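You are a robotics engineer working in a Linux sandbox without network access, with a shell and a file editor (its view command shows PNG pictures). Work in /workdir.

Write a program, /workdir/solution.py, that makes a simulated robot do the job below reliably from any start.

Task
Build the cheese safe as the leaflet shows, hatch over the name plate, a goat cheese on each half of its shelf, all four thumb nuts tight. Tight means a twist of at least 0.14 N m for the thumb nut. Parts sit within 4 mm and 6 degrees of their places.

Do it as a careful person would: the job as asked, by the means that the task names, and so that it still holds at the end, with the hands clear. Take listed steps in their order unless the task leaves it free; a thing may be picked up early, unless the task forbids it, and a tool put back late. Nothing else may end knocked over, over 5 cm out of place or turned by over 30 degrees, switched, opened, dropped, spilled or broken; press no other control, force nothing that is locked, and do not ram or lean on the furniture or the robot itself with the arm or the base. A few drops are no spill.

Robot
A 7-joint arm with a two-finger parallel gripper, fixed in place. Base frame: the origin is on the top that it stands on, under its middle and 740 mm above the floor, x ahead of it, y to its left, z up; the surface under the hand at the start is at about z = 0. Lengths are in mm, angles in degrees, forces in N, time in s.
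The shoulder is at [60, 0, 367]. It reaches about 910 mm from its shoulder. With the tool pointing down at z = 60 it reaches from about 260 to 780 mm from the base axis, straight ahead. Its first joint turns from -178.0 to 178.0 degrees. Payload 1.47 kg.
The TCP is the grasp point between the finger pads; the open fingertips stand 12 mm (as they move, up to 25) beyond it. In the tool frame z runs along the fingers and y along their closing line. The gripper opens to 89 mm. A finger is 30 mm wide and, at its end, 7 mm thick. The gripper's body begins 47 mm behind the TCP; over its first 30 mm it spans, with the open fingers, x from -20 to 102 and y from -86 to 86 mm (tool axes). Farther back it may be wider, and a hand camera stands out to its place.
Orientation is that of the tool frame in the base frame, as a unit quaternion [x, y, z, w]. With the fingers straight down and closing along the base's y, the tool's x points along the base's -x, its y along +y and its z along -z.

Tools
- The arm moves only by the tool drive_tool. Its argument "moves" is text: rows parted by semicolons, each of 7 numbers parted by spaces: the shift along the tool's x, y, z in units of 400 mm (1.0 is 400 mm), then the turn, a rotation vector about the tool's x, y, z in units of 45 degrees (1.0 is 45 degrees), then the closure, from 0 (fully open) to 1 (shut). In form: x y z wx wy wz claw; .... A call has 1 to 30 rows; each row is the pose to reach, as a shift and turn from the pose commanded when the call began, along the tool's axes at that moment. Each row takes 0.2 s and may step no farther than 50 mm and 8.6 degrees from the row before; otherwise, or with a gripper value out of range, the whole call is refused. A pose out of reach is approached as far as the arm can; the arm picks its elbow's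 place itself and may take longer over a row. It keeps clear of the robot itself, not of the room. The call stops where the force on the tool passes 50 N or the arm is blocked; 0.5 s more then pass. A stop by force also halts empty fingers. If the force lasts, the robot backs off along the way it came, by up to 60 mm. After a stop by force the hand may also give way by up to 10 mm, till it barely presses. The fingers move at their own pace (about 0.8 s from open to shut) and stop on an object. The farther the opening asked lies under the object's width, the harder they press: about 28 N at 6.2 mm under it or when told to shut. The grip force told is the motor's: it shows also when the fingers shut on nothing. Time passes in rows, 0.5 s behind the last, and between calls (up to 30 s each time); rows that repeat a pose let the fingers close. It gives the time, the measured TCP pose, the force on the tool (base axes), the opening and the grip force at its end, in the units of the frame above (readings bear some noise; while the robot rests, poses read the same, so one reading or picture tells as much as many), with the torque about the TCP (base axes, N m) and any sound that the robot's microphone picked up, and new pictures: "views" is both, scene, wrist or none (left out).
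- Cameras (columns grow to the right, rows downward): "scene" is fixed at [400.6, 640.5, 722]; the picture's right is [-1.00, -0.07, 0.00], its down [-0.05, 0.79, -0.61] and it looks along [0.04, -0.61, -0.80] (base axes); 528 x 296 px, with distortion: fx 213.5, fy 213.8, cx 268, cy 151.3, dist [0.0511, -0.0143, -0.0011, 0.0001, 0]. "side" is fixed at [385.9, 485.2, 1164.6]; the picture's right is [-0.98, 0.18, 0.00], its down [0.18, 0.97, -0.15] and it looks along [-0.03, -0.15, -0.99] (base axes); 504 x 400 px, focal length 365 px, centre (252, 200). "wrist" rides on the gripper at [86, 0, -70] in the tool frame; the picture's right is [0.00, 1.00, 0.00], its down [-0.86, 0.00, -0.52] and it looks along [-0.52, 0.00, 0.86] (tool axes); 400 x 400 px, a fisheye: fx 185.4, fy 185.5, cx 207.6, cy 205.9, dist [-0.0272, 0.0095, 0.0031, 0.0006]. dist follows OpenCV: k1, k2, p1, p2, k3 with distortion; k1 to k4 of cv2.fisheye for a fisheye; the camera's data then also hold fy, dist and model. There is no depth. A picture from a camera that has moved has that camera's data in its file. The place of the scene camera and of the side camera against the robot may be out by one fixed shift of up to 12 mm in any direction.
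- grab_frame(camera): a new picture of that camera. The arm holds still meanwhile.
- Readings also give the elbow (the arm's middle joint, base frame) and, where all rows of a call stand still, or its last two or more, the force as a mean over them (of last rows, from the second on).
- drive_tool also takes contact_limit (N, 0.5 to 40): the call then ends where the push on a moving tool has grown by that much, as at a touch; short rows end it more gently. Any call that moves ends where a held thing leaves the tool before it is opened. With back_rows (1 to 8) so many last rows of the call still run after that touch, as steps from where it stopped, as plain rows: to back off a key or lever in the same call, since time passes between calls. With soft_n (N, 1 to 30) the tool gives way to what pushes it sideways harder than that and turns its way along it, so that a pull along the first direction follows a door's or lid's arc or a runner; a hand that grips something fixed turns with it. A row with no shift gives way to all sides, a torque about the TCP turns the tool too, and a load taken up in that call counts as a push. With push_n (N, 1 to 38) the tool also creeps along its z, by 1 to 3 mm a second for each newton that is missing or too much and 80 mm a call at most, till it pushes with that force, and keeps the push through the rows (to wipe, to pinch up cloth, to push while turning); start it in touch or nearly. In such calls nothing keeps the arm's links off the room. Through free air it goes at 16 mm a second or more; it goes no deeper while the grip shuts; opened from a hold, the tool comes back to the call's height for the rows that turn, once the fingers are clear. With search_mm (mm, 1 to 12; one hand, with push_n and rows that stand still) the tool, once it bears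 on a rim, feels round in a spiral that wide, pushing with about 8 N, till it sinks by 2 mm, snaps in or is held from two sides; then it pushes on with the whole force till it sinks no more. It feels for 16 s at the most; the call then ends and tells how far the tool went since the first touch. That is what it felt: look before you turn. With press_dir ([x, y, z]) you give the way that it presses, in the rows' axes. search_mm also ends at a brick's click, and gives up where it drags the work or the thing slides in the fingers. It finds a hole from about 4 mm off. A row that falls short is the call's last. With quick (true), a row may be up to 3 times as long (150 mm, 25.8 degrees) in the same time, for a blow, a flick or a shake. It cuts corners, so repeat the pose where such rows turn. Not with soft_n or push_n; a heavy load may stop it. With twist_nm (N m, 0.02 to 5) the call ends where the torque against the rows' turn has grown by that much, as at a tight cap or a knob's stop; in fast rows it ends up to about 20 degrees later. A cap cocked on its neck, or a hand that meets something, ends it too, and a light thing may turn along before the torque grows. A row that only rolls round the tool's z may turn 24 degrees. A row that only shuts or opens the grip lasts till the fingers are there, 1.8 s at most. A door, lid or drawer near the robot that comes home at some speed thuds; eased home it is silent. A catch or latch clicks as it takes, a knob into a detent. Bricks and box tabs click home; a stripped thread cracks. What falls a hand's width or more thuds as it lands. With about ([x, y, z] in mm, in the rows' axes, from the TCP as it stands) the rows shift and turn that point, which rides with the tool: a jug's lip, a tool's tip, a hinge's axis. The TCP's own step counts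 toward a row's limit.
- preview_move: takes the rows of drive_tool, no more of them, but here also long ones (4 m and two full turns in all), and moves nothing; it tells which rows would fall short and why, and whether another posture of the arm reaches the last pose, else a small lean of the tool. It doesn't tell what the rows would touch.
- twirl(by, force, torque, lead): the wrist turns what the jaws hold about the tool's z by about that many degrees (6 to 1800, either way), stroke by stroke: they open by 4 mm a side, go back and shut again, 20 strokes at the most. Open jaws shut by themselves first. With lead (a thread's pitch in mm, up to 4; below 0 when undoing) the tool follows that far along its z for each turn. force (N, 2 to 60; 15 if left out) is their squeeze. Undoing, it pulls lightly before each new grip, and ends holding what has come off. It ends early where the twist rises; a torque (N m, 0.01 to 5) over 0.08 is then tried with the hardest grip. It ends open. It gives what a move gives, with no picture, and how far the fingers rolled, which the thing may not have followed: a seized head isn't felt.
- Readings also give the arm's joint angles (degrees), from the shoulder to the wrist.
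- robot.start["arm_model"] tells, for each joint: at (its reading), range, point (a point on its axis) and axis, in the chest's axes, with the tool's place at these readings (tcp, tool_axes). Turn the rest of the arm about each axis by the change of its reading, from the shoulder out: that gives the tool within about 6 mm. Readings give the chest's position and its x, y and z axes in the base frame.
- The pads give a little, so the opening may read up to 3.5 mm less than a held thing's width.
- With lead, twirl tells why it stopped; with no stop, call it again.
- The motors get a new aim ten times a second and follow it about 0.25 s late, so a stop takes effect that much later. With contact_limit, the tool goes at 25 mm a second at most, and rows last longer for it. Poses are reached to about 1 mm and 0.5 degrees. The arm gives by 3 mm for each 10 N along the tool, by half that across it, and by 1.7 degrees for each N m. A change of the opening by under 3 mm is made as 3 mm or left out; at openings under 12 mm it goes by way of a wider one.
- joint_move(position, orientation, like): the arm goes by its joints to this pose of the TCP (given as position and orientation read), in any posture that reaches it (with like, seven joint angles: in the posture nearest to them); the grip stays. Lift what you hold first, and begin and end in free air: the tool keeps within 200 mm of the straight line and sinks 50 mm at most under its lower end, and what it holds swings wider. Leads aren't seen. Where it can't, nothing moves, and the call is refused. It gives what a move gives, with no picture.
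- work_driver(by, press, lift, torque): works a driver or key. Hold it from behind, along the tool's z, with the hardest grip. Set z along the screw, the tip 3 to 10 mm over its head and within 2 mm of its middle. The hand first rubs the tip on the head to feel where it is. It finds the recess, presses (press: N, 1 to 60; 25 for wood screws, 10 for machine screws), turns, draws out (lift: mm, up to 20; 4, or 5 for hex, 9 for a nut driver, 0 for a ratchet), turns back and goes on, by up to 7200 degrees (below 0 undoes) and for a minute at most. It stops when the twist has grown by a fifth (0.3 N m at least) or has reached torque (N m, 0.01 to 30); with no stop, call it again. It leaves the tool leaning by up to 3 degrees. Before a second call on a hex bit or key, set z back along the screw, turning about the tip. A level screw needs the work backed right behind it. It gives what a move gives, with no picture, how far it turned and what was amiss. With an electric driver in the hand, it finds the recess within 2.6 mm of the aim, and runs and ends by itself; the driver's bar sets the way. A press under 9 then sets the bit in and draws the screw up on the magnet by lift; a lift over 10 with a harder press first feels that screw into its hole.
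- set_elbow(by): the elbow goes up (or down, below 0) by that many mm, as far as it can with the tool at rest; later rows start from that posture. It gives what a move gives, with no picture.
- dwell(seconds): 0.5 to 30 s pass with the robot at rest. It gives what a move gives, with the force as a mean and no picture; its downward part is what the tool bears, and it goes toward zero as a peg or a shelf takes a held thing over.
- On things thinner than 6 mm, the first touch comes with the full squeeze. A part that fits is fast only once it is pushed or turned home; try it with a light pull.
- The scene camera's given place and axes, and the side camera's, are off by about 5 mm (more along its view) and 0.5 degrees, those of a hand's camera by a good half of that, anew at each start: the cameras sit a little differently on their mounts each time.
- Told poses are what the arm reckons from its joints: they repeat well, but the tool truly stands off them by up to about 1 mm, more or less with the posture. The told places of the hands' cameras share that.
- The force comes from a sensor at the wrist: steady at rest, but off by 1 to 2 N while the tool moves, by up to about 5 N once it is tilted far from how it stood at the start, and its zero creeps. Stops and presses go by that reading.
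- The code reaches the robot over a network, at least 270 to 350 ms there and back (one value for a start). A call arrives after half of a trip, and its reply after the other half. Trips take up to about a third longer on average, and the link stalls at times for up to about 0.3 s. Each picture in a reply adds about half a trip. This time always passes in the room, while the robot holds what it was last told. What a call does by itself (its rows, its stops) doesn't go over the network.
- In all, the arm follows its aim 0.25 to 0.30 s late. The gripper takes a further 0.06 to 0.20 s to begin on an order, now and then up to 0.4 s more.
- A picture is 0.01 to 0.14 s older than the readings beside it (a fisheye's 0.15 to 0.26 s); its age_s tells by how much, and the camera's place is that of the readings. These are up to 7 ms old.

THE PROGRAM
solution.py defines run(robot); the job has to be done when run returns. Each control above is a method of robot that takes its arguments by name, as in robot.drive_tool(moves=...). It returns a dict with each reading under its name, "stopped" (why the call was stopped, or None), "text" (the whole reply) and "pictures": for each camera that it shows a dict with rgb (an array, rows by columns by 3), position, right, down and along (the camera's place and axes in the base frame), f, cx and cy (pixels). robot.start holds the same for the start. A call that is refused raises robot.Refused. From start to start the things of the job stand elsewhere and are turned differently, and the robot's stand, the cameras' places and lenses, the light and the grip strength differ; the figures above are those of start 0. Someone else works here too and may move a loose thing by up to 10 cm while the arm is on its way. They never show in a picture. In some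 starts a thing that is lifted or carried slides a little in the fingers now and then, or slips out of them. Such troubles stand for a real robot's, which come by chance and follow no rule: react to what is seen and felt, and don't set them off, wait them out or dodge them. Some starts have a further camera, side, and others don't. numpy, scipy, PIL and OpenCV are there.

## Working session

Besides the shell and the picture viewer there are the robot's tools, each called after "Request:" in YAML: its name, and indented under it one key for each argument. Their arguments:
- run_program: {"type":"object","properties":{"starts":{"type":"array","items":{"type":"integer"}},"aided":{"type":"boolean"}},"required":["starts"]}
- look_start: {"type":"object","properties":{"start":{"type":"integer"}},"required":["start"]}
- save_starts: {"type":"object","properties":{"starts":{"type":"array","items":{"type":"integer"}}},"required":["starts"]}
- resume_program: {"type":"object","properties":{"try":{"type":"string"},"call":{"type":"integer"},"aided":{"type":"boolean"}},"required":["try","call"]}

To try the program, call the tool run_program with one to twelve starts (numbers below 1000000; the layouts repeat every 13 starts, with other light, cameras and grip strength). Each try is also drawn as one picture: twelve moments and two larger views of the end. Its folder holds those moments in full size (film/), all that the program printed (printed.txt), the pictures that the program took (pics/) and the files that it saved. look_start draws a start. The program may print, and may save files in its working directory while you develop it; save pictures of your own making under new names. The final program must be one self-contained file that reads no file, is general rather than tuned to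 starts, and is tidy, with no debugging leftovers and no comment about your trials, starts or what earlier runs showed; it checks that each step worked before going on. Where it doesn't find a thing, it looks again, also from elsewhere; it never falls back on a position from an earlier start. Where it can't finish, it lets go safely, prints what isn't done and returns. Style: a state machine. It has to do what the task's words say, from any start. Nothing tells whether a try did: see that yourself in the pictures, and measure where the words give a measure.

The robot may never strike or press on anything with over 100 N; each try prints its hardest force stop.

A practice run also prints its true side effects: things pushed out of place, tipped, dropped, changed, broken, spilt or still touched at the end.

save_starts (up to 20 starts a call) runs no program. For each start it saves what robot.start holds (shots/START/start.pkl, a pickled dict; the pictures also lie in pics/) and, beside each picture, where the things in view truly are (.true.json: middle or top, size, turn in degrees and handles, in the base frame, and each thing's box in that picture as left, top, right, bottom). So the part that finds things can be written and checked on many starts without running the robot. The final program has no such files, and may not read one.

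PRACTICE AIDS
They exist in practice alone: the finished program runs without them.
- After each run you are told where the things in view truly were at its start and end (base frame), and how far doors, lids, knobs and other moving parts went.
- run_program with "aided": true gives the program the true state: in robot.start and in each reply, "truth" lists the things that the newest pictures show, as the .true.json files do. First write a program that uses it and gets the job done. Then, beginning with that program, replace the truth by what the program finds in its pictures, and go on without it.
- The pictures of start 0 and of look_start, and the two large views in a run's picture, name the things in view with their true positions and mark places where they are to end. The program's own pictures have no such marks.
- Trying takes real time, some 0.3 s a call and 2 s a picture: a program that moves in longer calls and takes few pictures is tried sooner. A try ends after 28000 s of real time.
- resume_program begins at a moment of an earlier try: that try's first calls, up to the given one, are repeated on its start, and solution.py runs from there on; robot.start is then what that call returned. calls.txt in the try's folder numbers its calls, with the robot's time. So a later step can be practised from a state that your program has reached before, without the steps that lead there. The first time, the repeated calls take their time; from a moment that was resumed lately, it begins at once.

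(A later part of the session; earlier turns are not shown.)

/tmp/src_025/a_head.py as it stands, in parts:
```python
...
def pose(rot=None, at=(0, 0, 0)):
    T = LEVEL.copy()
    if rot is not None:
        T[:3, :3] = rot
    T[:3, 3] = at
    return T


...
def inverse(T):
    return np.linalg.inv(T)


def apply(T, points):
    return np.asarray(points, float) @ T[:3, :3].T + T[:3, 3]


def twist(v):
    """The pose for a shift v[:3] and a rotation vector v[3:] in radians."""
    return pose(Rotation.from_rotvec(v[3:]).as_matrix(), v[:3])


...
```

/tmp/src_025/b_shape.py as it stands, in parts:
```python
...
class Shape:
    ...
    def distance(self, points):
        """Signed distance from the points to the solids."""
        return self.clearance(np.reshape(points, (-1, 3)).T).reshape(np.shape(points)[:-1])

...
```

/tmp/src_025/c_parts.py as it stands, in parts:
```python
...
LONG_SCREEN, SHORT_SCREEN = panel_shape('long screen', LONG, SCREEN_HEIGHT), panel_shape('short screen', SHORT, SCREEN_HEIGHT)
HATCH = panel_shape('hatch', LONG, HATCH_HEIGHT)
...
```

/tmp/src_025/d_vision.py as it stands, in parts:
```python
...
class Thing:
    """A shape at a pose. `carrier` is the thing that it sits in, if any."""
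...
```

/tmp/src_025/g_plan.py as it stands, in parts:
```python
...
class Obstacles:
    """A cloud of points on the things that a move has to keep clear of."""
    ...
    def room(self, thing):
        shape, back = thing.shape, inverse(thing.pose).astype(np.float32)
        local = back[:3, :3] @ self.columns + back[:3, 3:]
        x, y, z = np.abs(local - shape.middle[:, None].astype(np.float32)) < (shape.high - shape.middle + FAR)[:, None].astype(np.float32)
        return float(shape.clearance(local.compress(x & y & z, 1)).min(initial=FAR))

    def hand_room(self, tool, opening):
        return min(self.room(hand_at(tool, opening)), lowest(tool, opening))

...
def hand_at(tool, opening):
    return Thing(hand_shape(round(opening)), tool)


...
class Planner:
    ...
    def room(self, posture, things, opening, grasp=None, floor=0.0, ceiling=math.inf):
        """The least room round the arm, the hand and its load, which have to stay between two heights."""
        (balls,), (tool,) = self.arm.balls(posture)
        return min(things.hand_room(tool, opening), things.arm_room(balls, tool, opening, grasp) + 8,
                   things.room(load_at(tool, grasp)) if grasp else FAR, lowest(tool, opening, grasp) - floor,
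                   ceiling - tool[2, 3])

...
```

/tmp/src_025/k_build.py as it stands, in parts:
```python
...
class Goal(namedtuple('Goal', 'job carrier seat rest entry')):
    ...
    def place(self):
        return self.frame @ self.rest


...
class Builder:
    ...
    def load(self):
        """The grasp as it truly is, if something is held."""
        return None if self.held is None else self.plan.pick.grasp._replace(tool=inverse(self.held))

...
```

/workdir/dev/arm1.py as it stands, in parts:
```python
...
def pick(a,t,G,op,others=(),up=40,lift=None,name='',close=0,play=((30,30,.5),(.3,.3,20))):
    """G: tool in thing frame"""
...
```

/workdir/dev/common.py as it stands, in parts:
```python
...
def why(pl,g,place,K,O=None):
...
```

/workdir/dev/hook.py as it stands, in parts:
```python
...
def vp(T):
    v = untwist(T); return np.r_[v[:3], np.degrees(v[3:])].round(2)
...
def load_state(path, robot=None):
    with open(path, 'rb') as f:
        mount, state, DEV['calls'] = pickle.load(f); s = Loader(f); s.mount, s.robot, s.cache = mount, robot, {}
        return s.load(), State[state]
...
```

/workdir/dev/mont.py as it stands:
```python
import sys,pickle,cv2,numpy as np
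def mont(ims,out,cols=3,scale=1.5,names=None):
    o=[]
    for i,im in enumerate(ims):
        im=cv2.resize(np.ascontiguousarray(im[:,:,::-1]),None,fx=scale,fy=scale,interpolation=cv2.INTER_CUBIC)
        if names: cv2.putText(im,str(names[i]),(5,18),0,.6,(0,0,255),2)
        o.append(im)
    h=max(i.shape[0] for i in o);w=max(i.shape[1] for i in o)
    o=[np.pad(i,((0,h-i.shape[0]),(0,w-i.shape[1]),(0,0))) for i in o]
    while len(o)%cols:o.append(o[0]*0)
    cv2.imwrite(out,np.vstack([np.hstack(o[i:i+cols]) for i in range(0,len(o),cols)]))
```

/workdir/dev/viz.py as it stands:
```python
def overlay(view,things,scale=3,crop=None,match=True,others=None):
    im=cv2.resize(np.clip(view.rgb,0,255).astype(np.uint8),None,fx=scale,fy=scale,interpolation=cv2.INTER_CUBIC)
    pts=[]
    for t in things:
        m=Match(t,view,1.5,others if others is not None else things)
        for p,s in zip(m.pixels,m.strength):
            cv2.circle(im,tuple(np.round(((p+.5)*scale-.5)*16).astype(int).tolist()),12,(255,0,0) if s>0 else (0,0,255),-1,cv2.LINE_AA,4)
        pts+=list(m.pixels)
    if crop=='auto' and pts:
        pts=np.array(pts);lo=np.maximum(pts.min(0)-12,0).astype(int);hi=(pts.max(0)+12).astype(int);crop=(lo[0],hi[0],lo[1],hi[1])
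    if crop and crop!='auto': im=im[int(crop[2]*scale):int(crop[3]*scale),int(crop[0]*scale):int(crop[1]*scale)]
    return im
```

```bash
cd /workdir; cat dev/lg.py; python dev/lg.py 025_start68 968 992 | cut -c1-170; python dev/lg.py 025_start74 436 500 | cut -c1-170
```

```text
import sys,pickle,numpy as np
from scipy.spatial.transform import Rotation as R
L=pickle.load(open('/workdir/runs/%s/log.pkl'%sys.argv[1],'rb'))[0];a,b=int(sys.argv[2]),int(sys.argv[3]);k=int(sys.argv[4]) if len(sys.argv)>4 else 1
z=None
for c,n,kw,d in L:
    if a<=c<=b and isinstance(d,dict) and 'position' in d:
        r=R.from_quat(d['orientation']);w=np.r_[d['force'],d['wrist_torque']]
        if z is None: z=w;p0=np.array(d['position']);r0=r;x=r.apply([1,0,0]);yaw=R.from_euler('z',-np.arctan2(x[1],x[0]));print('at',p0,w)
        f=lambda v,m='%.1f':' '.join(m%x for x in v)
        if (c-a)%k==0: print(c,n[0]+str(kw.get('moves','').count(';')+1),f(yaw.apply(d['position']-p0)),'|',f(yaw.apply((r*r0.inv()).as_rotvec(degrees=True))),'|F',f(yaw.apply((w-z)[:3])),'M',f(yaw.apply((w-z)[3:]),'%.2f'),d['opening'],(d['stopped'] or '')[:30])
at [321.3 446.9 268.1] [-0.1   0.9   0.2  -0.08 -0.08  0.06]
968 j1 0.0 0.0 0.0 | 0.0 0.0 0.0 |F 0.0 0.0 0.0 M 0.00 0.00 0.00 8.1 
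970 d17 -1.3 -0.5 -157.9 | 0.1 -0.1 -0.1 |F 0.3 -0.1 0.0 M 0.03 0.04 -0.01 8.1 
972 d1 0.3 0.2 -157.9 | -0.3 0.3 -0.0 |F 0.3 -0.1 0.1 M 0.02 0.04 -0.02 8.1 
973 d2 0.2 -10.7 -157.6 | -0.2 0.3 -0.1 |F -0.2 0.1 -0.2 M -0.01 -0.00 0.03 8.1 
974 d2 -7.3 -10.9 -151.0 | -0.2 -5.3 -0.0 |F -1.0 -0.3 1.4 M 0.06 0.20 -0.05 8.1 
975 d1 -6.8 -11.1 -151.1 | -0.2 -5.3 -0.0 |F 0.9 -0.2 2.3 M 0.04 0.35 -0.03 8.1 
976 d2 -7.0 -10.7 -141.9 | -0.1 -5.8 -0.1 |F -0.0 0.1 -0.2 M -0.01 0.03 0.01 8.1 
977 d5 3.2 -11.0 -162.7 | -0.2 4.3 0.1 |F 0.2 0.1 0.1 M 0.01 0.02 0.02 8.1 
978 d1 3.4 -10.7 -163.9 | -0.1 4.3 0.1 |F 0.2 -0.1 0.2 M 0.01 0.01 0.00 8.1 
979 d1 3.4 -11.4 -165.9 | -0.2 4.3 0.1 |F -0.1 0.2 -0.5 M -0.01 0.05 0.03 8.1 
980 d1 3.2 -10.7 -166.5 | -0.2 4.2 0.0 |F 0.4 -0.0 0.0 M 0.02 0.05 0.00 8.1 
981 d1 3.6 -10.8 -167.8 | -0.2 4.2 0.0 |F 0.2 0.1 0.0 M 0.02 0.04 0.02 8.1 
982 d1 3.6 -10.9 -168.8 | -0.1 4.2 0.1 |F 0.0 0.0 -0.2 M 0.01 0.03 0.00 8.1 
983 d1 3.2 -11.0 -170.3 | -0.2 4.2 0.0 |F 0.3 0.4 0.2 M -0.02 0.01 0.05 8.1 
984 d1 3.2 -11.0 -171.5 | -0.2 4.2 0.0 |F 0.4 0.0 0.3 M 0.03 0.01 0.01 8.1 
985 d1 3.2 -11.0 -172.4 | -0.2 4.2 0.0 |F 0.2 0.1 0.1 M 0.01 0.01 0.02 8.1 
986 d1 2.4 -11.0 -173.7 | -0.1 4.3 0.1 |F -0.0 0.3 -0.2 M -0.00 0.03 0.04 8.1 
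987 d1 3.0 -11.0 -174.9 | -0.2 4.2 0.0 |F 0.1 0.2 0.0 M -0.01 0.01 0.04 8.1 
988 d1 2.7 -11.3 -176.0 | -0.1 4.1 -0.1 |F 0.1 0.2 0.4 M 0.00 0.00 0.03 8.1 
989 d1 1.7 -11.5 -177.0 | -0.1 4.5 0.1 |F -0.2 0.3 1.0 M -0.03 0.18 0.07 8.1 
990 d2 3.8 -11.1 -167.5 | -0.2 4.2 0.0 |F 0.1 0.2 -0.4 M 0.01 0.06 0.02 8.1 
991 d5 -3.5 -1.0 -154.1 | 0.1 -1.5 -0.1 |F 0.3 -0.1 -0.2 M 0.02 0.05 0.00 8.1 
992 d1 -3.3 -1.0 -154.1 | 0.1 -1.5 -0.1 |F 0.2 -0.1 -0.1 M 0.03 0.04 -0.01 8.1 
at [ 299.1 -269.3  300.9] [ 0.3  -0.4  -0.6   0.07  0.04  0.  ]
436 j1 0.0 0.0 0.0 | 0.0 0.0 0.0 |F 0.0 0.0 0.0 M 0.00 0.00 0.00 8.0 
438 d5 0.4 0.0 -39.7 | -0.2 -0.6 0.6 |F -0.4 0.1 0.2 M -0.01 -0.07 0.00 8.0 
440 d1 0.2 -1.2 -38.9 | 0.0 -0.6 0.2 |F 0.0 -0.1 0.3 M 0.01 0.00 0.00 8.0 
441 d2 -0.3 9.1 -39.3 | 0.0 -0.6 0.3 |F -0.6 -0.0 0.2 M -0.01 -0.08 0.01 8.0 
442 d4 21.8 9.6 -43.4 | -0.1 8.5 0.0 |F -0.4 0.2 -0.2 M -0.04 -0.05 0.00 8.0 
443 d1 21.9 9.8 -44.8 | -0.1 8.4 -0.1 |F -0.4 0.2 -0.1 M -0.04 -0.04 0.00 8.0 
444 d1 22.2 9.7 -46.0 | -0.1 8.4 -0.1 |F -0.2 0.2 0.1 M -0.03 -0.03 0.00 8.0 
445 d1 22.2 9.5 -47.2 | -0.1 8.4 -0.1 |F -0.1 0.1 -0.1 M -0.02 -0.01 0.01 8.0 
446 d1 22.1 9.5 -48.3 | -0.1 8.4 -0.1 |F 0.1 0.3 -0.1 M -0.05 0.03 0.00 8.0 
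447 d1 22.2 9.6 -49.5 | -0.1 8.5 -0.1 |F -0.1 0.2 0.1 M -0.04 -0.01 0.01 8.0 
448 d1 22.2 9.6 -51.5 | -0.1 8.5 -0.1 |F 0.0 0.0 -0.2 M -0.01 0.01 0.00 8.0 
449 d1 22.0 9.8 -52.3 | -0.1 8.4 -0.1 |F -0.1 -0.0 -0.3 M -0.02 -0.00 0.00 8.0 
450 d1 22.1 9.5 -54.3 | 0.2 8.9 0.0 |F -0.1 0.1 -0.4 M -0.01 -0.00 0.01 8.0 
451 d1 22.1 9.7 -55.2 | 0.2 8.9 0.0 |F -0.1 0.3 0.0 M -0.04 -0.00 0.00 8.0 
452 d1 22.3 9.5 -55.4 | 0.1 8.8 0.0 |F -0.1 -0.2 1.7 M 0.00 -0.03 -0.01 8.0 
453 d2 22.0 9.5 -45.8 | 0.2 8.9 0.0 |F -0.2 0.4 -0.6 M -0.06 -0.00 0.00 8.0 
454 d8 -22.6 9.8 -39.7 | -0.2 -9.1 0.2 |F 0.3 -0.1 -0.2 M -0.00 0.03 0.01 8.0 
455 d1 -22.7 8.7 -40.6 | -0.1 -9.3 0.1 |F 0.0 -0.5 0.7 M 0.06 0.00 0.03 8.0 
456 d2 -23.0 9.4 -29.3 | 0.0 -9.4 0.1 |F 0.3 -0.3 -0.2 M 0.04 0.04 0.02 8.0 
457 d7 -0.5 -1.0 -40.0 | 0.2 -0.5 -0.0 |F 0.2 0.1 -0.2 M -0.02 0.03 0.00 8.0 
458 d1 -0.7 -1.2 -40.0 | 0.2 -0.5 -0.0 |F -0.0 0.1 -0.2 M -0.02 0.01 -0.01 8.0 
459 d8 -0.2 -0.9 -31.9 | 0.2 -0.5 -0.0 |F 0.2 -0.2 -0.3 M 0.02 0.02 0.00 8.0 
460 d6 -0.5 -1.3 8.4 | 0.2 -0.5 -0.0 |F 0.3 -0.2 -0.2 M 0.01 0.05 0.00 8.0 
461 j1 0.3 -0.3 0.7 | 0.0 0.0 0.0 |F 0.2 -0.1 -0.6 M -0.00 0.03 0.01 8.0 
463 d1 0.3 -0.2 0.7 | 0.0 0.0 0.0 |F 0.3 0.0 -0.3 M -0.01 0.04 0.01 8.0 
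464 j1 0.3 -0.2 0.7 | 0.0 0.0 0.0 |F 0.1 0.0 -0.4 M -0.01 0.02 0.01 8.0 
466 d1 0.3 -0.2 0.7 | 0.0 0.0 0.0 |F 0.4 -0.1 -0.4 M 0.01 0.06 0.01 8.0 
467 j1 147.1 61.3 -15.0 | -0.4 7.5 0.4 |F 0.4 0.1 -0.3 M -0.03 0.08 0.00 8.0 
469 d17 149.3 62.8 -173.2 | -0.4 7.5 0.4 |F 0.2 0.2 -0.4 M -0.04 0.05 0.00 8.0 
471 d1 146.9 61.0 -173.7 | -0.2 7.5 0.2 |F 0.4 0.4 -0.2 M -0.07 0.07 0.00 8.0 
472 d2 147.8 51.2 -173.8 | -0.2 7.6 0.2 |F -0.0 0.4 -0.6 M -0.07 0.02 0.01 8.0 
473 d3 134.2 51.3 -172.4 | 0.0 -1.4 0.3 |F 0.3 -0.1 -0.1 M -0.00 0.02 0.00 8.0 
474 d1 134.2 51.4 -174.0 | 0.0 -1.4 0.3 |F 0.2 -0.2 -0.2 M 0.02 0.02 0.01 8.0 
475 d1 134.2 51.3 -175.2 | 0.0 -1.4 0.3 |F 0.4 0.0 -0.2 M -0.00 0.06 0.01 8.0 
476 d1 134.4 51.3 -176.2 | 0.0 -1.4 0.3 |F 0.2 -0.2 -0.1 M 0.01 0.03 0.01 8.0 
477 d1 134.5 51.1 -177.5 | 0.0 -1.4 0.3 |F 0.0 0.0 -0.3 M -0.01 -0.01 0.01 8.0 
478 d1 134.6 51.1 -178.7 | 0.0 -1.4 0.3 |F 0.0 0.0 -0.3 M -0.01 0.01 0.00 8.0 
479 d1 134.5 51.4 -180.7 | 0.0 -1.4 0.3 |F -0.1 -0.2 -0.1 M 0.03 -0.02 0.00 8.0 
480 d1 134.7 51.3 -181.5 | 0.0 -1.3 0.3 |F 0.1 0.0 -0.1 M -0.00 0.01 0.00 8.0 
481 d1 134.2 51.6 -183.2 | 0.0 -1.3 0.3 |F 0.1 -0.1 -0.1 M 0.00 0.00 0.01 8.0 
482 d1 134.6 51.5 -184.2 | 0.0 -1.3 0.3 |F 0.2 -0.2 -0.1 M 0.03 0.02 0.01 8.0 
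483 d1 134.8 51.3 -185.4 | 0.0 -1.4 0.3 |F 0.3 -0.2 0.0 M 0.03 0.05 0.00 8.0 
484 d1 134.7 51.4 -186.5 | 0.0 -1.4 0.3 |F 0.3 -0.2 -0.3 M 0.03 0.04 0.01 8.0 
485 d1 134.7 51.2 -188.3 | 0.0 -1.4 0.3 |F 0.0 -0.2 -0.1 M 0.03 0.00 0.00 8.0 
486 d1 134.9 51.5 -189.1 | 0.0 -1.4 0.3 |F 0.2 0.0 -0.4 M -0.01 0.03 0.00 8.0 
487 d1 134.6 51.2 -190.6 | 0.0 -1.4 0.3 |F 0.2 -0.1 0.0 M 0.01 0.03 0.00 8.0 
488 d1 134.8 51.4 -191.8 | 0.0 -1.4 0.3 |F 0.1 -0.2 0.0 M 0.03 0.02 0.01 8.0 
489 d1 134.6 51.5 -192.0 | 0.0 -1.4 0.3 |F 0.2 -0.4 0.2 M 0.05 0.03 0.00 8.0 
490 d8 134.5 51.2 -184.3 | 0.0 -1.4 0.3 |F 0.1 -0.3 -0.5 M 0.03 0.02 0.00 8.0 
491 d24 134.3 51.2 -24.1 | 0.0 -1.4 0.3 |F 0.2 -0.1 -0.6 M 0.01 0.02 0.01 8.0 
492 j1 148.2 62.1 -15.1 | -0.4 7.5 0.5 |F -0.3 0.1 -0.4 M -0.02 -0.03 -0.01 8.0 
494 d17 147.7 62.0 -173.9 | -0.1 7.8 0.2 |F -0.3 0.1 -0.3 M -0.02 -0.03 0.00 8.0 
496 d1 147.6 62.0 -173.4 | -0.1 7.8 0.2 |F -0.4 -0.0 -0.4 M -0.01 -0.05 0.00 8.0 
497 d2 147.5 51.2 -173.8 | -0.1 7.8 0.2 |F -0.3 -0.0 -0.3 M -0.01 -0.03 0.00 8.0 
498 d3 134.1 52.1 -172.9 | -0.3 -1.6 0.1 |F 0.2 -0.3 -0.1 M 0.03 0.04 0.00 8.0 
499 d1 134.1 51.7 -174.7 | -0.2 -1.5 0.1 |F 0.2 -0.3 -0.2 M 0.03 0.03 0.00 8.0 
500 d1 134.3 51.7 -175.7 | -0.2 -1.5 0.1 |F 0.0 -0.1 -0.1 M 0.00 0.00 0.00 8.0 
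```

```bash
cd /workdir; cat dev/t70.py; cat src/c_parts.py
```

```text
# true slides in the fingers, all kinds of parts (first look after each grip)
exec(open('/workdir/dev/common.py').read())
import glob,re
S={s.name:s for s in (POST,SHELF,ROOF,CHEESE,LONG_SCREEN,SHORT_SCREEN,HATCH,NUT)}
for f in sorted(glob.glob('/workdir/runs/02[0-4]_*/trace.txt')):
    run=f.split('/')[-2];out=[];n=0
    if not os.path.exists(f[:-9]+'log.pkl'): continue
    L=pickle.load(open(f[:-9]+'log.pkl','rb'))[0];D={c:d for c,n_,kw,d in L};fresh=False
    for l in open(f):
        m=re.match(r' *\[(\d+)\] plan (post|shelf|roof|cheese|long screen|short screen|hatch|nut) .*cost [\d.]+ \(([^)]*)\)',l)
        if m: sh=S[m[2]];v=np.array(m[3].split(),float);g=twist(np.r_[v[:3],np.radians(v[3:])]);fresh=True
        m=re.match(r' *\[(\d+)\] in hand ([\d.]+) \(([^)]*)\)',l)
        if m and fresh:
            fresh=False;c=int(m[1]);d=D[c];p=D[c-1]
            if not d.get('truth') or isinstance(p,str) or 'position' not in p: continue
            tool=pose(Rotation.from_quat(p['orientation']).as_matrix(),p['position']);nom=tool@inverse(g);mid=apply(nom,sh.middle)
            T=min(d['truth'],key=lambda t:np.linalg.norm(t['centre']-mid));e=(T['centre']-mid)@tool[:3,:3];n+=1
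            tilt=angle(nom[:3,2],Z);tilt=min(tilt,180-tilt)
            if sh in (SHELF,ROOF): e[2]=0 if abs(e[2])<20 else e[2]; e[0]=0 if abs(e[0])<6 else e[0]
            if max(abs(e[0]),abs(e[2]))>3 or abs(T['tilt']-tilt)>2.5: out.append('%d %s x%.0f z%.0f t%d/%.0f est %s'%(c,sh.name[:5],e[0],e[2],T['tilt'],tilt,np.round(np.array(m[3].split(),float)[[0,2,4]]).astype(int)))
    if n: print(run,n,'; '.join(out))
ROD_X, ROD_Y, ROD_TOP = 90.0, 62.0, 184.0
SOCKET_FLOOR, DECK = 20.0, 25.0
POST_HEIGHT, SCREEN_HEIGHT, HATCH_HEIGHT, SHELF_PLATE, ROOF_PLATE = 145.0, 66.0, 174.0, 8.0, 10.0
ROOF_TOP = SOCKET_FLOOR + POST_HEIGHT + ROOF_PLATE
NUT_HEIGHT, NUT_RADIUS, PITCH = 28.0, 9.5, 1.0
LONG, SHORT, THICK = 78.6, 50.6, 3.9
SLOT_FLOOR, RACK_TOP, TRAY_TOP = 6.0, 28.0, 20.0
RACK_SLOTS, TRAY_SOCKETS = np.arange(-120.0, 121, 40), (-96.0, -32.0, 32.0, 96.0)
CORNERS = ((-1, -1), (1, -1), (1, 1), (-1, 1))


def base_shape():
    s, half = Shape('base', 6), 15.8
    s.box(-114, 114, -86, 86, 4, SOCKET_FLOOR)
    s.box(half - ROD_X, ROD_X - half, -86, 86, 4, DECK)
    s.box(-114, 114, half - ROD_Y, ROD_Y - half, 4, DECK)
    s.prism(rectangle(-114, 114, -86, 86), 4, DECK)
    for side in (1, -1):
        s.box(side * 114, side * (ROD_X + half), -86, 86, 4, DECK)
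        s.box(-114, 114, side * 86, side * (ROD_Y + half), 4, DECK)
    for a, b in CORNERS:
        x, y = a * ROD_X, b * ROD_Y
        s.loop(rectangle(x - half, x + half, y - half, y + half), DECK)
        s.loop(rectangle(x - half, x + half, y - half, y + half), SOCKET_FLOOR)
        s.cylinder(x, y, 2.75, SOCKET_FLOOR, ROD_TOP)
        s.sides(x, y, 2.75, 40, 160, 12)
        s.sides(x, y, 2.75, 172, 182, 3)
    s.paint('slate', border(107, 79, DECK), border(126, 98, DECK))
    return s.finish()


def post_shape():
    """The grooves are in the faces toward +x and +y."""
    s, h, w, d = Shape('post', 4), 15.0, 4.6, 10.5
    s.box(-h, d, -h, d, 0, POST_HEIGHT)
    for corner in ((-h, h, -h, -w), (-h, -w, -h, h), (w, h, w, h)):
        s.box(*corner, 0, POST_HEIGHT)
    outline = [(-h, -h), (h, -h), (h, -w), (d, -w), (d, w), (h, w), (h, h), (w, h), (w, d), (-w, d), (-w, h), (-h, h)]
    for z in (0, POST_HEIGHT):
        s.loop(outline, z)
        s.ring(0, 0, 5.15, z, 12)
    for corner in outline:
        s.line((*corner, 0), (*corner, POST_HEIGHT), 10)
    s.mirrors.append(about((0, 0, POST_HEIGHT / 2), turn(unit(X + Y), 180)))
    s.telling = np.abs(s.tangents[:, 2]) < 0.5
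    return s.finish()


def panel_shape(name, half, height):
    s = Shape(name, 5)
    s.box(-half, half, -THICK, THICK, 0, height)
    for a, b in CORNERS:
        s.line((a * half, b * THICK, 0), (a * half, b * THICK, height))
        s.line((-half, a * THICK, max(b, 0) * height), (half, a * THICK, max(b, 0) * height))
        s.line((a * half, -2.7, max(b, 0) * height), (a * half, 2.7, max(b, 0) * height), 1.3)
    s.mirrors.append(turn(Z, 180))
    return s.finish()


def shelf_shape():
    s, x, y, back, front = Shape('shelf', 6), 74.4, 46.4, 66.0, -57.0
    s.box(-94, 94, -y, y, 0, SHELF_PLATE)
    s.box(-x, x, front, back, 0, SHELF_PLATE)
    s.prism([(-x, front), (x, front), (x, -y), (94, -y), (94, y), (x, y), (x, back), (-x, back), (-x, y), (-94, y),
             (-94, -y), (-x, -y)], 0, SHELF_PLATE)
    s.box(-5.6, 5.6, -40, 40, 0, 33)
    s.prism(rectangle(-5.6, 5.6, -40, 40), SHELF_PLATE, 33)
    return s.finish()


def roof_shape():
    s, x, y, ear, notch = Shape('roof', 6), 109.3, 81.2, 80.4, -57.0
    s.box(-x, x, notch, y, 0, ROOF_PLATE)
    for side in (1, -1):
        s.box(side * ear, side * x, -y, y, 0, ROOF_PLATE)
    for a, b in CORNERS:
        s.ring(a * ROD_X, b * ROD_Y, 3.6, ROOF_PLATE, 10)
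    s.prism([(-x, -y), (-ear, -y), (-ear, notch), (ear, notch), (ear, -y), (x, -y), (x, y), (-x, y)], 0, ROOF_PLATE)
    s.box(-38.5, 38.5, -6.6, 6.6, 31.5, 43)
    s.prism(rectangle(-38.5, 38.5, -6.6, 6.6), 31.5, 43)
    s.paint('green', border(100, 50, ROOF_PLATE))
    return s.finish()


def nut_shape():
    s, neck, rim = Shape('nut', 2.5, 'brassy'), 11.5, NUT_HEIGHT - 1
    for radius, z0, z1 in ((7.8, 0, neck + 1), (NUT_RADIUS, neck, rim), (NUT_RADIUS - 1, neck, NUT_HEIGHT)):
        s.cylinder(0, 0, radius, z0, z1)
    s.sides(0, 0, 7.8, 0, neck)
    s.sides(0, 0, NUT_RADIUS, neck, rim)
    for radius, z in ((7.8, 0), (NUT_RADIUS, neck), (NUT_RADIUS, rim), (NUT_RADIUS - 1, NUT_HEIGHT)):
        s.ring(0, 0, radius, z, 16)
    s.mirrors = [turn(Z, a) for a in range(0, 360, 30)]
    return s.finish()


def cheese_shape():
    s = Shape('cheese', 4, 'pale')
    s.cylinder(0, 0, 25, 5, 25)
    s.cylinder(0, 0, 21, 0, 30)
    s.sides(0, 0, 25, 5, 25)
    for radius, z in ((21, 30), (25, 25), (25, 5)):
        s.ring(0, 0, radius, z, 28)
    s.mirrors = [turn(Z, a) for a in range(0, 360, 30)]
    return s.finish()


def block_shape(name, x, y, height, step=8, colour='wood'):
    s = Shape(name, step)
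    s.paint(colour, border(x - 8, y - 8, height))
    s.box(-x, x, -y, y, 0, height)
    s.prism(rectangle(-x, x, -y, y), 0, height)
    return s.finish()


def tray_shape():
    s, half = Shape('tray', 5), 15.7
    s.box(-122, 122, -27, 27, 0, SLOT_FLOOR)
    s.prism(rectangle(-122, 122, -27, 27), 0, TRAY_TOP)
    for side in (1, -1):
        s.box(-122, 122, side * half, side * 27, 0, TRAY_TOP)
    for x in TRAY_SOCKETS:
        s.loop(rectangle(x - half, x + half, -half, half), TRAY_TOP)
    walls = [-122] + [x + side * half for x in TRAY_SOCKETS for side in (-1, 1)] + [122]
    for x0, x1 in zip(walls[::2], walls[1::2]):
        s.box(x0, x1, -27, 27, 0, TRAY_TOP)
    return s.finish()


def rack_shape(filled):
    """The block whose slots hold the panels across its x axis, with or without their top edges."""
    s = block_shape('rack', 138, 92, RACK_TOP)
    for x, panel in zip(RACK_SLOTS, RACKED if filled else ()):
        s.loop(rectangle(x - THICK, x + THICK, panel.low[0], panel.high[0]), SLOT_FLOOR + panel.high[2], 8)
    return s


def leaflet_shape():
    """A card that faces -y, with the prop behind it; it stands as LEANING_BACK has it."""
    s, x, top = Shape('leaflet', 15), 211.0, 302.0
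    s.box(-x, x, 0.5, 6, 0, top)
    s.box(-170, 170, 6, 170, 0, 200)
    corners = [(-x, 0, 0), (x, 0, 0), (x, 0, top), (-x, 0, top)]
    for a, b in zip(corners, corners[1:] + corners[:1]):
        s.line(a, b)
    s.paint('paper', [(u, 0, z) for z in (12, 150, 290) for u in np.linspace(12 - x, x - 12, 7)],
            [(u, 0, z) for z in (12, 150, 290) for u in (-x - 15, x + 15)]
            + [(u, y, z) for y, z in ((-18, -16), (0, 330)) for u in (-150, 0, 150)])
    return s.finish()


BASE, POST, SHELF, ROOF, NUT, CHEESE = base_shape(), post_shape(), shelf_shape(), roof_shape(), nut_shape(), cheese_shape()
LONG_SCREEN, SHORT_SCREEN = panel_shape('long screen', LONG, SCREEN_HEIGHT), panel_shape('short screen', SHORT, SCREEN_HEIGHT)
HATCH = panel_shape('hatch', LONG, HATCH_HEIGHT)
RACKED = [SHORT_SCREEN] * 4 + [LONG_SCREEN] * 2 + [HATCH]
PLAIN_POST = block_shape('post', 15, 15, POST_HEIGHT, 5)
TRAY, BOARD, LEAFLET = tray_shape(), block_shape('board', 75, 31, 8, colour='board'), leaflet_shape()
RACK, FULL_RACK = rack_shape(False), rack_shape(True)
LEANING_BACK = shift(z=5.4) @ turn(X, -30)
```

```bash
cd /workdir; cat > dev/t73.py <<'E'
# true offset of the held panel from nominal at the last look before each gauge, and the gauge's result
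exec(open('/workdir/dev/common.py').read())
import re
S={s.name:s for s in (LONG_SCREEN,SHORT_SCREEN,HATCH)}
for f in sorted(glob.glob('/workdir/runs/025_*/trace.txt')):
    run=f.split('/')[-2];out=[]
    L=pickle.load(open(f[:-9]+'log.pkl','rb'))[0];D={c:d for c,n_,kw,d in L};fresh=False
    for l in open(f):
        m=re.match(r' *\[(\d+)\] plan (long screen|short screen|hatch) .*cost [\d.]+ \(([^)]*)\)',l)
        if m: sh=S[m[2]];v=np.array(m[3].split(),float);g=twist(np.r_[v[:3],np.radians(v[3:])]);fresh=True
        m=re.match(r'GAUGE call (\d+)',l)
        if m and fresh:
            fresh=False;c=int(m[1])
            while not (L[c-1][1]=='grab_frame'): c-=1
            d=D[c];p=D[c-1]
            tool=pose(Rotation.from_quat(p['orientation']).as_matrix(),p['position']);nom=tool@inverse(g);mid=apply(nom,sh.middle)
            T=min(d['truth'],key=lambda t:np.linalg.norm(t['centre']-mid));e=(T['centre']-mid)@nom[:3,:3]
            out.append('%d %s (%.1f %.1f %.1f) t%s'%(c,sh.name[0],*e,T['tilt']))
        m=re.match(r' *\[(\d+)\] gauge \(([^)]*)\)',l)
        if m and out and '=>' not in out[-1]: v=np.array(m[2].split(),float);out[-1]+=' => z%.1f p%.1f'%(v[2],v[4])
    print(run[-2:],'; '.join(out))
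E
python dev/t73.py
```

```text
65 361 s (1.3 -0.2 -0.8) t0 => z0.3 p-0.5; 452 s (1.3 0.1 0.4) t1 => z1.4 p-0.9; 549 l (0.6 0.8 -0.2) t1 => z0.3 p0.1; 1145 s (1.3 -0.2 1.1) t0 => z1.2 p-0.6; 1233 s (0.8 -0.4 0.1) t0 => z-0.7 p0.5; 1325 l (0.3 0.2 -0.2) t0 => z0.2 p0.1; 1408 l (1.1 0.6 -0.0) t0 => z1.1 p0.0; 2101 h (-0.1 0.4 -1.0) t1 => z-0.5 p0.9
67 705 s (0.3 -0.3 1.3) t0 => z1.1 p-0.3; 798 s (-0.5 -0.2 0.3) t1 => z1.0 p-0.1; 894 l (0.5 -0.2 0.0) t0 => z1.0 p-0.1; 1137 s (-0.0 1.0 0.1) t0 => z-0.1 p0.2; 1223 s (0.5 -0.3 -0.2) t0 => z0.1 p0.4; 1314 l (1.1 0.5 1.0) t0 => z1.1 p-0.2; 1404 l (0.2 -0.4 1.3) t0 => z1.1 p-0.1; 2084 h (1.5 -0.6 -0.1) t0 => z-2.0 p-0.2
68 381 s (0.2 0.5 0.4) t1 => z0.9 p-0.4; 474 s (0.5 -0.2 0.6) t1 => z1.0 p-0.1; 571 l (0.4 1.0 -2.4) t2 => z-1.6 p1.8; 803 s (0.6 0.3 -7.7) t1 => z-7.5 p-0.2; 879 s (-0.5 -0.6 0.4) t1 => z0.7 p-0.3; 971 l (0.6 -1.0 -10.1) t8 => z-6.6 p4.7
69 343 s (0.2 0.6 0.4) t1 => z1.9 p-0.6; 437 s (0.8 -0.6 0.2) t0 => z0.5 p0.0; 528 l (-1.8 -0.4 -4.3) t4 => z-3.8 p4.2; 646 l (0.7 -0.3 0.9) t0 => z0.6 p0.2; 918 s (1.2 -0.4 -0.3) t0 => z-2.0 p0.5; 1001 s (-0.1 -0.4 -0.5) t0 => z-0.5 p0.0; 1090 l (0.1 0.4 0.2) t0 => z1.0 p-0.2; 1173 l (1.0 -0.6 -0.9) t1 => z-1.2 p0.5; 2210 h (-0.4 0.3 -1.0) t0 => z-1.6 p-0.3
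70 413 s (1.0 -0.3 0.8) t0 => z0.3 p1.8; 508 s (0.9 -0.2 0.1) t0 => z-0.3 p0.6; 602 l (-0.9 -0.1 0.5) t1 => z1.2 p0.4; 841 s (-0.1 -0.4 0.6) t1 => z1.1 p-0.6; 926 s (0.9 0.1 0.3) t0 => z0.8 p-0.1; 1015 l (-0.0 0.2 1.4) t0 => z-0.0 p-0.9; 1097 l (0.7 -0.3 0.8) t0 => z0.4 p-0.3; 1762 h (0.1 -0.3 0.7) t1 => z-1.6 p-0.6
71 421 s (0.4 -0.3 -0.6) t1 => z1.2 p-0.1; 836 s (7.8 0.2 11.0) t14 => z-0.3 p3.7; 1045 s (-1.4 0.5 -4.1) t5 => z-2.9 p-5.4; 1162 s (-2.5 0.1 -6.4) t5 => z-4.2 p-4.8; 1266 s (0.0 0.1 0.1) t1 => z1.6 p-0.7; 1561 s (1.1 -0.6 -0.6) t1 => z2.0 p-0.8; 1927 s (-0.4 -0.4 5.7) t9 => z2.7 p-3.4; 2090 s (0.0 -0.6 0.2) t0 => z0.8 p-0.6; 2390 s (0.3 -0.3 -1.4) t1 => z0.3 p-0.8; 2647 s (0.2 -0.1 -0.6) t1 => z1.1 p-0.9; 2948 l (0.8 0.7 -0.0) t1
72 481 s (0.6 -0.2 0.7) t1 => z2.1 p-0.6; 574 s (-0.7 0.3 0.3) t0 => z0.6 p0.1; 664 l (-0.7 0.1 -2.2) t2 => z-1.3 p2.3; 939 s (-0.5 -0.4 0.6) t0 => z0.6 p-0.5; 1024 s (0.4 0.1 0.4) t0 => z-0.7 p-0.2; 1113 l (0.4 0.3 0.2) t0 => z0.7 p-0.3; 1194 l (1.1 0.0 0.2) t0 => z-0.1 p-0.1; 1943 h (0.9 0.1 -0.0) t0 => z-1.7 p0.0
73 331 s (0.3 -0.4 0.4) t1 => z1.4 p-0.3; 421 s (-0.5 -0.1 -0.3) t0 => z0.5 p-0.9; 512 l (-0.6 0.1 0.8) t0 => z1.1 p-0.3
74 347 s (1.0 0.4 0.3) t1 => z0.8 p-0.6; 439 s (0.7 -0.5 -0.1) t0 => z-5.0 p-7.9; 605 s (1.5 -0.7 9.5) t13
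75 351 s (-0.3 1.1 -0.8) t1 => z0.1 p0.4; 439 s (-0.4 -0.4 -0.3) t0 => z0.7 p0.0; 566 l (-0.4 0.2 0.7) t0 => z1.4 p-0.0; 830 s (-0.1 -0.1 -0.9) t0 => z-1.1 p-0.0; 918 s (0.4 -0.0 0.3) t0 => z-0.5 p-0.2; 1007 l (0.9 0.3 0.2) t0 => z0.7 p0.1; 1092 l (-0.1 0.3 -0.2) t0 => z-0.5 p-0.3; 1863 h (-0.2 0.8 -0.1) t1 => z-1.4 p-0.8
76 348 s (-0.2 0.5 -0.3) t0 => z0.9 p-0.2; 438 s (1.1 -0.2 0.3) t1 => z0.4 p0.8; 534 l (0.6 -0.1 -0.2) t0 => z0.4 p0.1
77 384 s (0.2 -0.1 -0.0) t0 => z0.2 p-0.2; 473 s (0.7 -0.0 0.6) t0 => z0.3 p0.1; 566 l (2.0 0.1 0.5) t1 => z0.7 p-0.4; 793 s (0.4 0.1 -0.3) t0 => z-0.7 p-0.0; 878 s (-0.4 0.3 0.6) t0 => z-0.3 p0.3; 968 l (0.4 0.2 0.1) t0 => z-0.1 p-0.6; 1069 l (0.4 0.2 0.5) t0 => z0.3 p-0.2; 1779 h (0.4 0.0 -0.8) t0 => z-1.4 p-0.1
```

```bash
cd /workdir; cat > dev/t74.py <<'E'
exec(open('/workdir/dev/common.py').read())
for run,c in (('025_start69',549),('025_start71',1066),('025_start71',1181),('025_start75',466),('025_start68',991),('025_start68',1035),('025_start68',1060),('025_start73',826),('025_start76',772)):
    fs=sorted(glob.glob('/workdir/runs/%s/st/*RECOVER.pkl'%run),key=lambda f:abs(int(os.path.basename(f).split('_')[0])-c))
    b=load_state(fs[0])[0];g=b.plan.goal;K=b.room.things+b.room.leads;O=Obstacles(K)
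    tool=g.place@b.load.tool;g0=b.plan.pick.grasp
    print(run,fs[0].split('/')[-1],g.job and g.job.name,why(b.planner,b.load,g.place,K,O),'nominal',why(b.planner,g0,g.place,K,O),vp(g0.tool),'room',round(O.hand_room(tool,g0.opening),1),round(O.hand_room(g.place@g0.tool,g0.opening),1),'closed',round(O.hand_room(tool,g0.width),1),'self',hand_at(tool,g0.opening).distance(Thing(g0.shape,g.place).skin).min().round(1),vp(inverse(g0.tool)@b.load.tool))
E
python dev/t74.py; sed -n '/^GAUGE call 636/,+12p' runs/025_start71/trace.txt | cut -c1-130; sed -n '/^GAUGE call 42[0-9]/,+32p' runs/025_start71/trace.txt | cut -c1-150
```

```text
025_start69 549_RECOVER.pkl lower back screen post nominal ok [-42.   0.  76.   0. 180.   0.] room 0.2 6.0 closed 0.2 self 7.1 [ 1.08 -0.   -0.84 -0.   -4.17 -0.  ]
025_start71 1066_RECOVER.pkl lower left screen post nominal ok [-14.   0.  76.   0. 180.   0.] room -1.4 6.0 closed -1.4 self 7.1 [ 1.44 -0.   -1.76 -0.   -5.37 -0.  ]
025_start71 1181_RECOVER.pkl lower left screen post nominal ok [-14.   0.  76.   0. 180.   0.] room -0.6 6.0 closed -0.6 self 7.1 [ 1.39  0.   -3.17 -0.   -4.84 -0.  ]
025_start75 466_RECOVER.pkl lower left screen post nominal ok [  7.     0.    76.   179.75   0.     9.42] room 2.4 2.6 closed 2.4 self 7.1 [-0.06 -0.    0.69 -0.   -0.04 -0.  ]
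025_start68 991_RECOVER.pkl None ik nominal ok [ 74.6    0.    62.   166.3   -0.   -68.88] room 13.0 12.0 closed 12.7 self 6.1 [ 0.22 -0.   -1.05 -0.   -4.73  0.  ]
025_start68 1035_RECOVER.pkl None tray nominal ok [ 74.6    0.    62.   166.3   -0.   -68.88] room -0.5 5.1 closed -0.5 self 6.1 [ 1.29 -0.   -0.07 -0.   -5.23 -0.  ]
025_start68 1060_RECOVER.pkl None tray nominal ok [ 74.6    0.    62.   166.3   -0.   -68.88] room -1.0 5.1 closed -1.0 self 6.1 [ 1.9  -0.   -0.35 -0.   -9.11 -0.  ]
025_start73 828_RECOVER.pkl right cheese post nominal ok [   0.     -0.     27.21   46.59 -173.87   -0.  ] room 2.5 8.7 closed 1.6 self 7.1 [-0.87 -0.22  3.21 -0.    5.27  0.  ]
025_start76 774_RECOVER.pkl right cheese loaded nominal ok [   2.2     3.82   29.97   84.69 -146.69    8.9 ] room 5.0 8.8 closed 2.3 self 7.0 [-1.61 -0.11  2.58 -0.02  4.92 -0.05]
GAUGE call 636 t 1118 cpu 72
gauge: the panel does not touch where it should
RECOVER call 653 t 1138 cpu 72
CARRY call 656 t 1144 cpu 72
  [658] carrier 0.8 (0.08 -0 -0.31 0.05 0.02 -0.04)
  [660] carrier 0.78 (-0.52 0.11 0.11 -0.11 0.01 0.04)
GAUGE call 661 t 1151 cpu 72
gauge: the panel does not touch where it should
RECOVER call 678 t 1171 cpu 72
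PARK call 681 t 1178 cpu 72
CARRY call 681 t 1178 cpu 72
  [684] carrier 0.93 (0.56 -0.09 -0.07 -0.03 -0.02 -0.13)
  [686] carrier 0.89 (-0.4 0.27 0.01 -0.01 0.03 -0.05)
GAUGE call 422 t 752 cpu 71
  [447] gauge (0.08 -0 1.19 0 -0.07 0)
INSERT call 447 t 783 cpu 71
  [628] stopped drive_tool stopped in row 3: the force on the tool changed by as much as was asked; the commanded pose now lies on the ro
insert: stopped in row 3: the force on the tool changed by as much as was asked; the commanded pose now lies on the row's line, as far along as the to
RECOVER call 628 t 1104 cpu 72
CARRY call 631 t 1110 cpu 72
  [633] carrier 0.77 (-0.14 -0.29 0.07 0.11 0.18 0.07)
  [635] carrier 0.79 (0.07 0.16 -0.09 0.03 0.02 0.07)
GAUGE call 636 t 1118 cpu 72
gauge: the panel does not touch where it should
RECOVER call 653 t 1138 cpu 72
CARRY call 656 t 1144 cpu 72
  [658] carrier 0.8 (0.08 -0 -0.31 0.05 0.02 -0.04)
  [660] carrier 0.78 (-0.52 0.11 0.11 -0.11 0.01 0.04)
GAUGE call 661 t 1151 cpu 72
gauge: the panel does not touch where it should
RECOVER call 678 t 1171 cpu 72
PARK call 681 t 1178 cpu 72
CARRY call 681 t 1178 cpu 72
  [684] carrier 0.93 (0.56 -0.09 -0.07 -0.03 -0.02 -0.13)
  [686] carrier 0.89 (-0.4 0.27 0.01 -0.01 0.03 -0.05)
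GAUGE call 687 t 1192 cpu 73
gauge: the panel does not touch where it should
RECOVER call 704 t 1211 cpu 73
CARRY call 707 t 1220 cpu 73
  [709] carrier 0.92 (0.17 -0.04 0.09 -0.02 -0.01 0.15)
  [711] carrier 0.88 (-0.41 0.07 -0.22 0 0.05 -0.13)
GAUGE call 712 t 1232 cpu 73
gauge: the panel does not touch where it should
RECOVER call 729 t 1251 cpu 73
CARRY call 732 t 1260 cpu 73
  [734] carrier 0.93 (0.38 0.08 -0.13 -0 -0.01 0.15)
```

```bash
cd /workdir; grep -n "refind post\|plan post\|placed post\|last look\|in hand" runs/025_start71/trace.txt | head -60 | cut -c1-150
```

```text
14:  [69] refind post 0.86 (231.9 68.2 14.5) (2 93)
16:  [76] refind post 0.76 (115.3 366.6 72.7) (0.8 0.4)
18:  [81] refind post 0.8 (221.5 225.2 37.3) (1.2 178.1)
20:  [85] refind post 0.84 (295 140.6 79.2) (0.5 0.7)
38:  [134] refind post 0.74 (295.3 140.5 79.1) (0.6 90)
39:  [134] plan post front left post cost 1.6 (0 0 135 180 0 0) (565 -9 20)
41:  [138] last look 0.86 (1 0.5)
44:  [146] in hand 0.75 (-1.58 0.07 4.33 0.04 -0.48 0.2) 29.9 (0.48 0.38 0.75 0.75 0.41 0.44 0.3 0.75 0.54)
46:  [148] in hand 0.76 (-1.78 -0.07 4.52 0.01 -0.4 0.23) 29.9 (0.76 0.56 0.76 0.55 0.44 0.55 0.45 0.44 0.49)
53:  [177] placed post 0.72 (0.27 0.09 -0.03 0.01 -0.18 -0.02)
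56:  [182] refind post 0.79 (114.8 366.9 73.3) (1 0.8)
57:  [182] plan post front right post cost 1.1 (0 0 135 127.28 -127.28 -0) (428 106 20)
59:  [186] last look 0.84 (0.6 0.2)
62:  [194] in hand 0.84 (-1.51 -0.16 1.59 -0.32 -0.02 -0.16) 29.9 (0.84 0.56 0.84 0.49 0.36 0.51 0.23 0.84 0.5)
64:  [196] in hand 0.85 (-1.73 -0.17 1.77 -0.34 0.07 -0.24) 29.9 (0.85 0.85 0.85 0.48 0.35 0.49 0.29 0.85 0.51)
71:  [226] placed post 0.79 (0.25 -0.5 -0.5 -0.38 -0.06 -0.6)
74:  [234] refind post 0.8 (231.8 67.7 15.2) (1.3 88.7)
75:  [234] plan post None cost 4.7 (17.67 0 89.36 103.24 -0 -147.45) (100 440 145)
77:  [241] last look 0.89 (0.8 0.3)
80:  [250] in hand 0.53 (-0.89 0.37 5.21 -0.86 -2.18 0.01) 29.9 (0.42 0.35 0.52 0.53 0.39 0.34 0.18 0.51 0.45)
81:  [252] in hand 0.64 (-1.43 -0.33 2.71 -0.55 -4.17 0.44) 29.9 (0.58 0.44 0.64 0.54 0.47 0.47 0.27 0.46 0.48)
83:  [255] in hand 0.67 (-1.39 -0.21 2.84 -0.52 -4.03 0.36) 29.9 (0.65 0.56 0.65 0.54 0.46 0.67 0.29 0.31 0.37)
84:  [257] in hand 0.65 (-1.46 -0.27 2.77 -0.56 -4.1 0.43) 29.9 (0.65 0.56 0.65 0.55 0.48 0.47 0.25 0.33 0.46)
90:  [277] refind post 0.79 (99.3 439.6 73.2) (1.2 0.4)
91:  [277] plan post back left post cost 1.1 (0 0 135 127.28 -127.28 -0) (485 -105 19)
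93:  [281] last look 0.88 (0.3 0.3)
96:  [289] in hand 0.76 (0.91 -0.13 -0.39 0.47 -0.28 0.51) 29.9 (0.75 0.7 0.76 0.51 0.35 0.54 0.3 0.75 0.42)
98:  [291] in hand 0.78 (-0.72 -0.16 0.26 0.48 0.54 0.6) 29.9 (0.78 0.78 0.78 0.59 0.41 0.56 0.34 0.75 0.47)
105:  [320] placed post 0.85 (-0.31 -0.4 -0.62 -0.31 0.03 0.59)
108:  [326] refind post 0.88 (220.4 225.1 37.4) (1.2 0.7)
109:  [326] plan post None cost 1.6 (17.67 -0 105.64 -0 -110 0) (100 440 0)
111:  [330] last look 0.88 (0.2 0.6)
114:  [338] in hand 0.61 (-1.26 0.1 1.79 0.38 2.79 -0.23) 29.9 (0.59 0.61 0.36 0.43 0.61 0.35 0.3 0.25 0.41)
115:  [340] in hand 0.7 (-1.58 0.16 2.31 0.26 2.82 -0.16) 29.9 (0.7 0.7 0.56 0.7 0.5 0.34 0.34 0.4 0.41)
121:  [358] refind post 0.77 (100.1 439.1 72.7) (1.2 0.7)
122:  [358] plan post back right post cost 1.5 (0 0 135 0 180 0) (348 12 20)
124:  [362] last look 0.8 (0.4 0.2)
127:  [370] in hand 0.82 (-2.12 0.01 0.31 0.13 0.35 0.54) 29.9 (0.82 0.82 0.82 0.52 0.22 0.52 0.3 0.45 0.36)
129:  [372] in hand 0.84 (-2.21 0.01 0.36 0.19 0.38 0.8) 29.9 (0.84 0.84 0.84 0.53 0.27 0.53 0.29 0.84 0.4)
136:  [402] placed post 0.86 (-0.79 0.09 -0.79 -0.05 0.59 1.36)
142:  [411] last look 0.89 (0.1 0.1)
198:  [826] last look 0.86 (0.7 0.3)
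246:  [1035] last look 0.91 (0.3 0.5)
277:  [1152] last look 0.9 (0.1 0.1)
304:  [1256] last look 0.9 (0.3 0.2)
336:  [1551] last look 0.88 (0.3 0.3)
391:  [1917] last look 0.82 (2.1 0.5)
420:  [2080] last look 0.89 (0.4 0.3)
456:  [2380] last look 0.89 (0.7 0.3)
488:  [2637] last look 0.9 (0.4 0.3)
526:  [2938] last look 0.92 (0.4 0.2)
```

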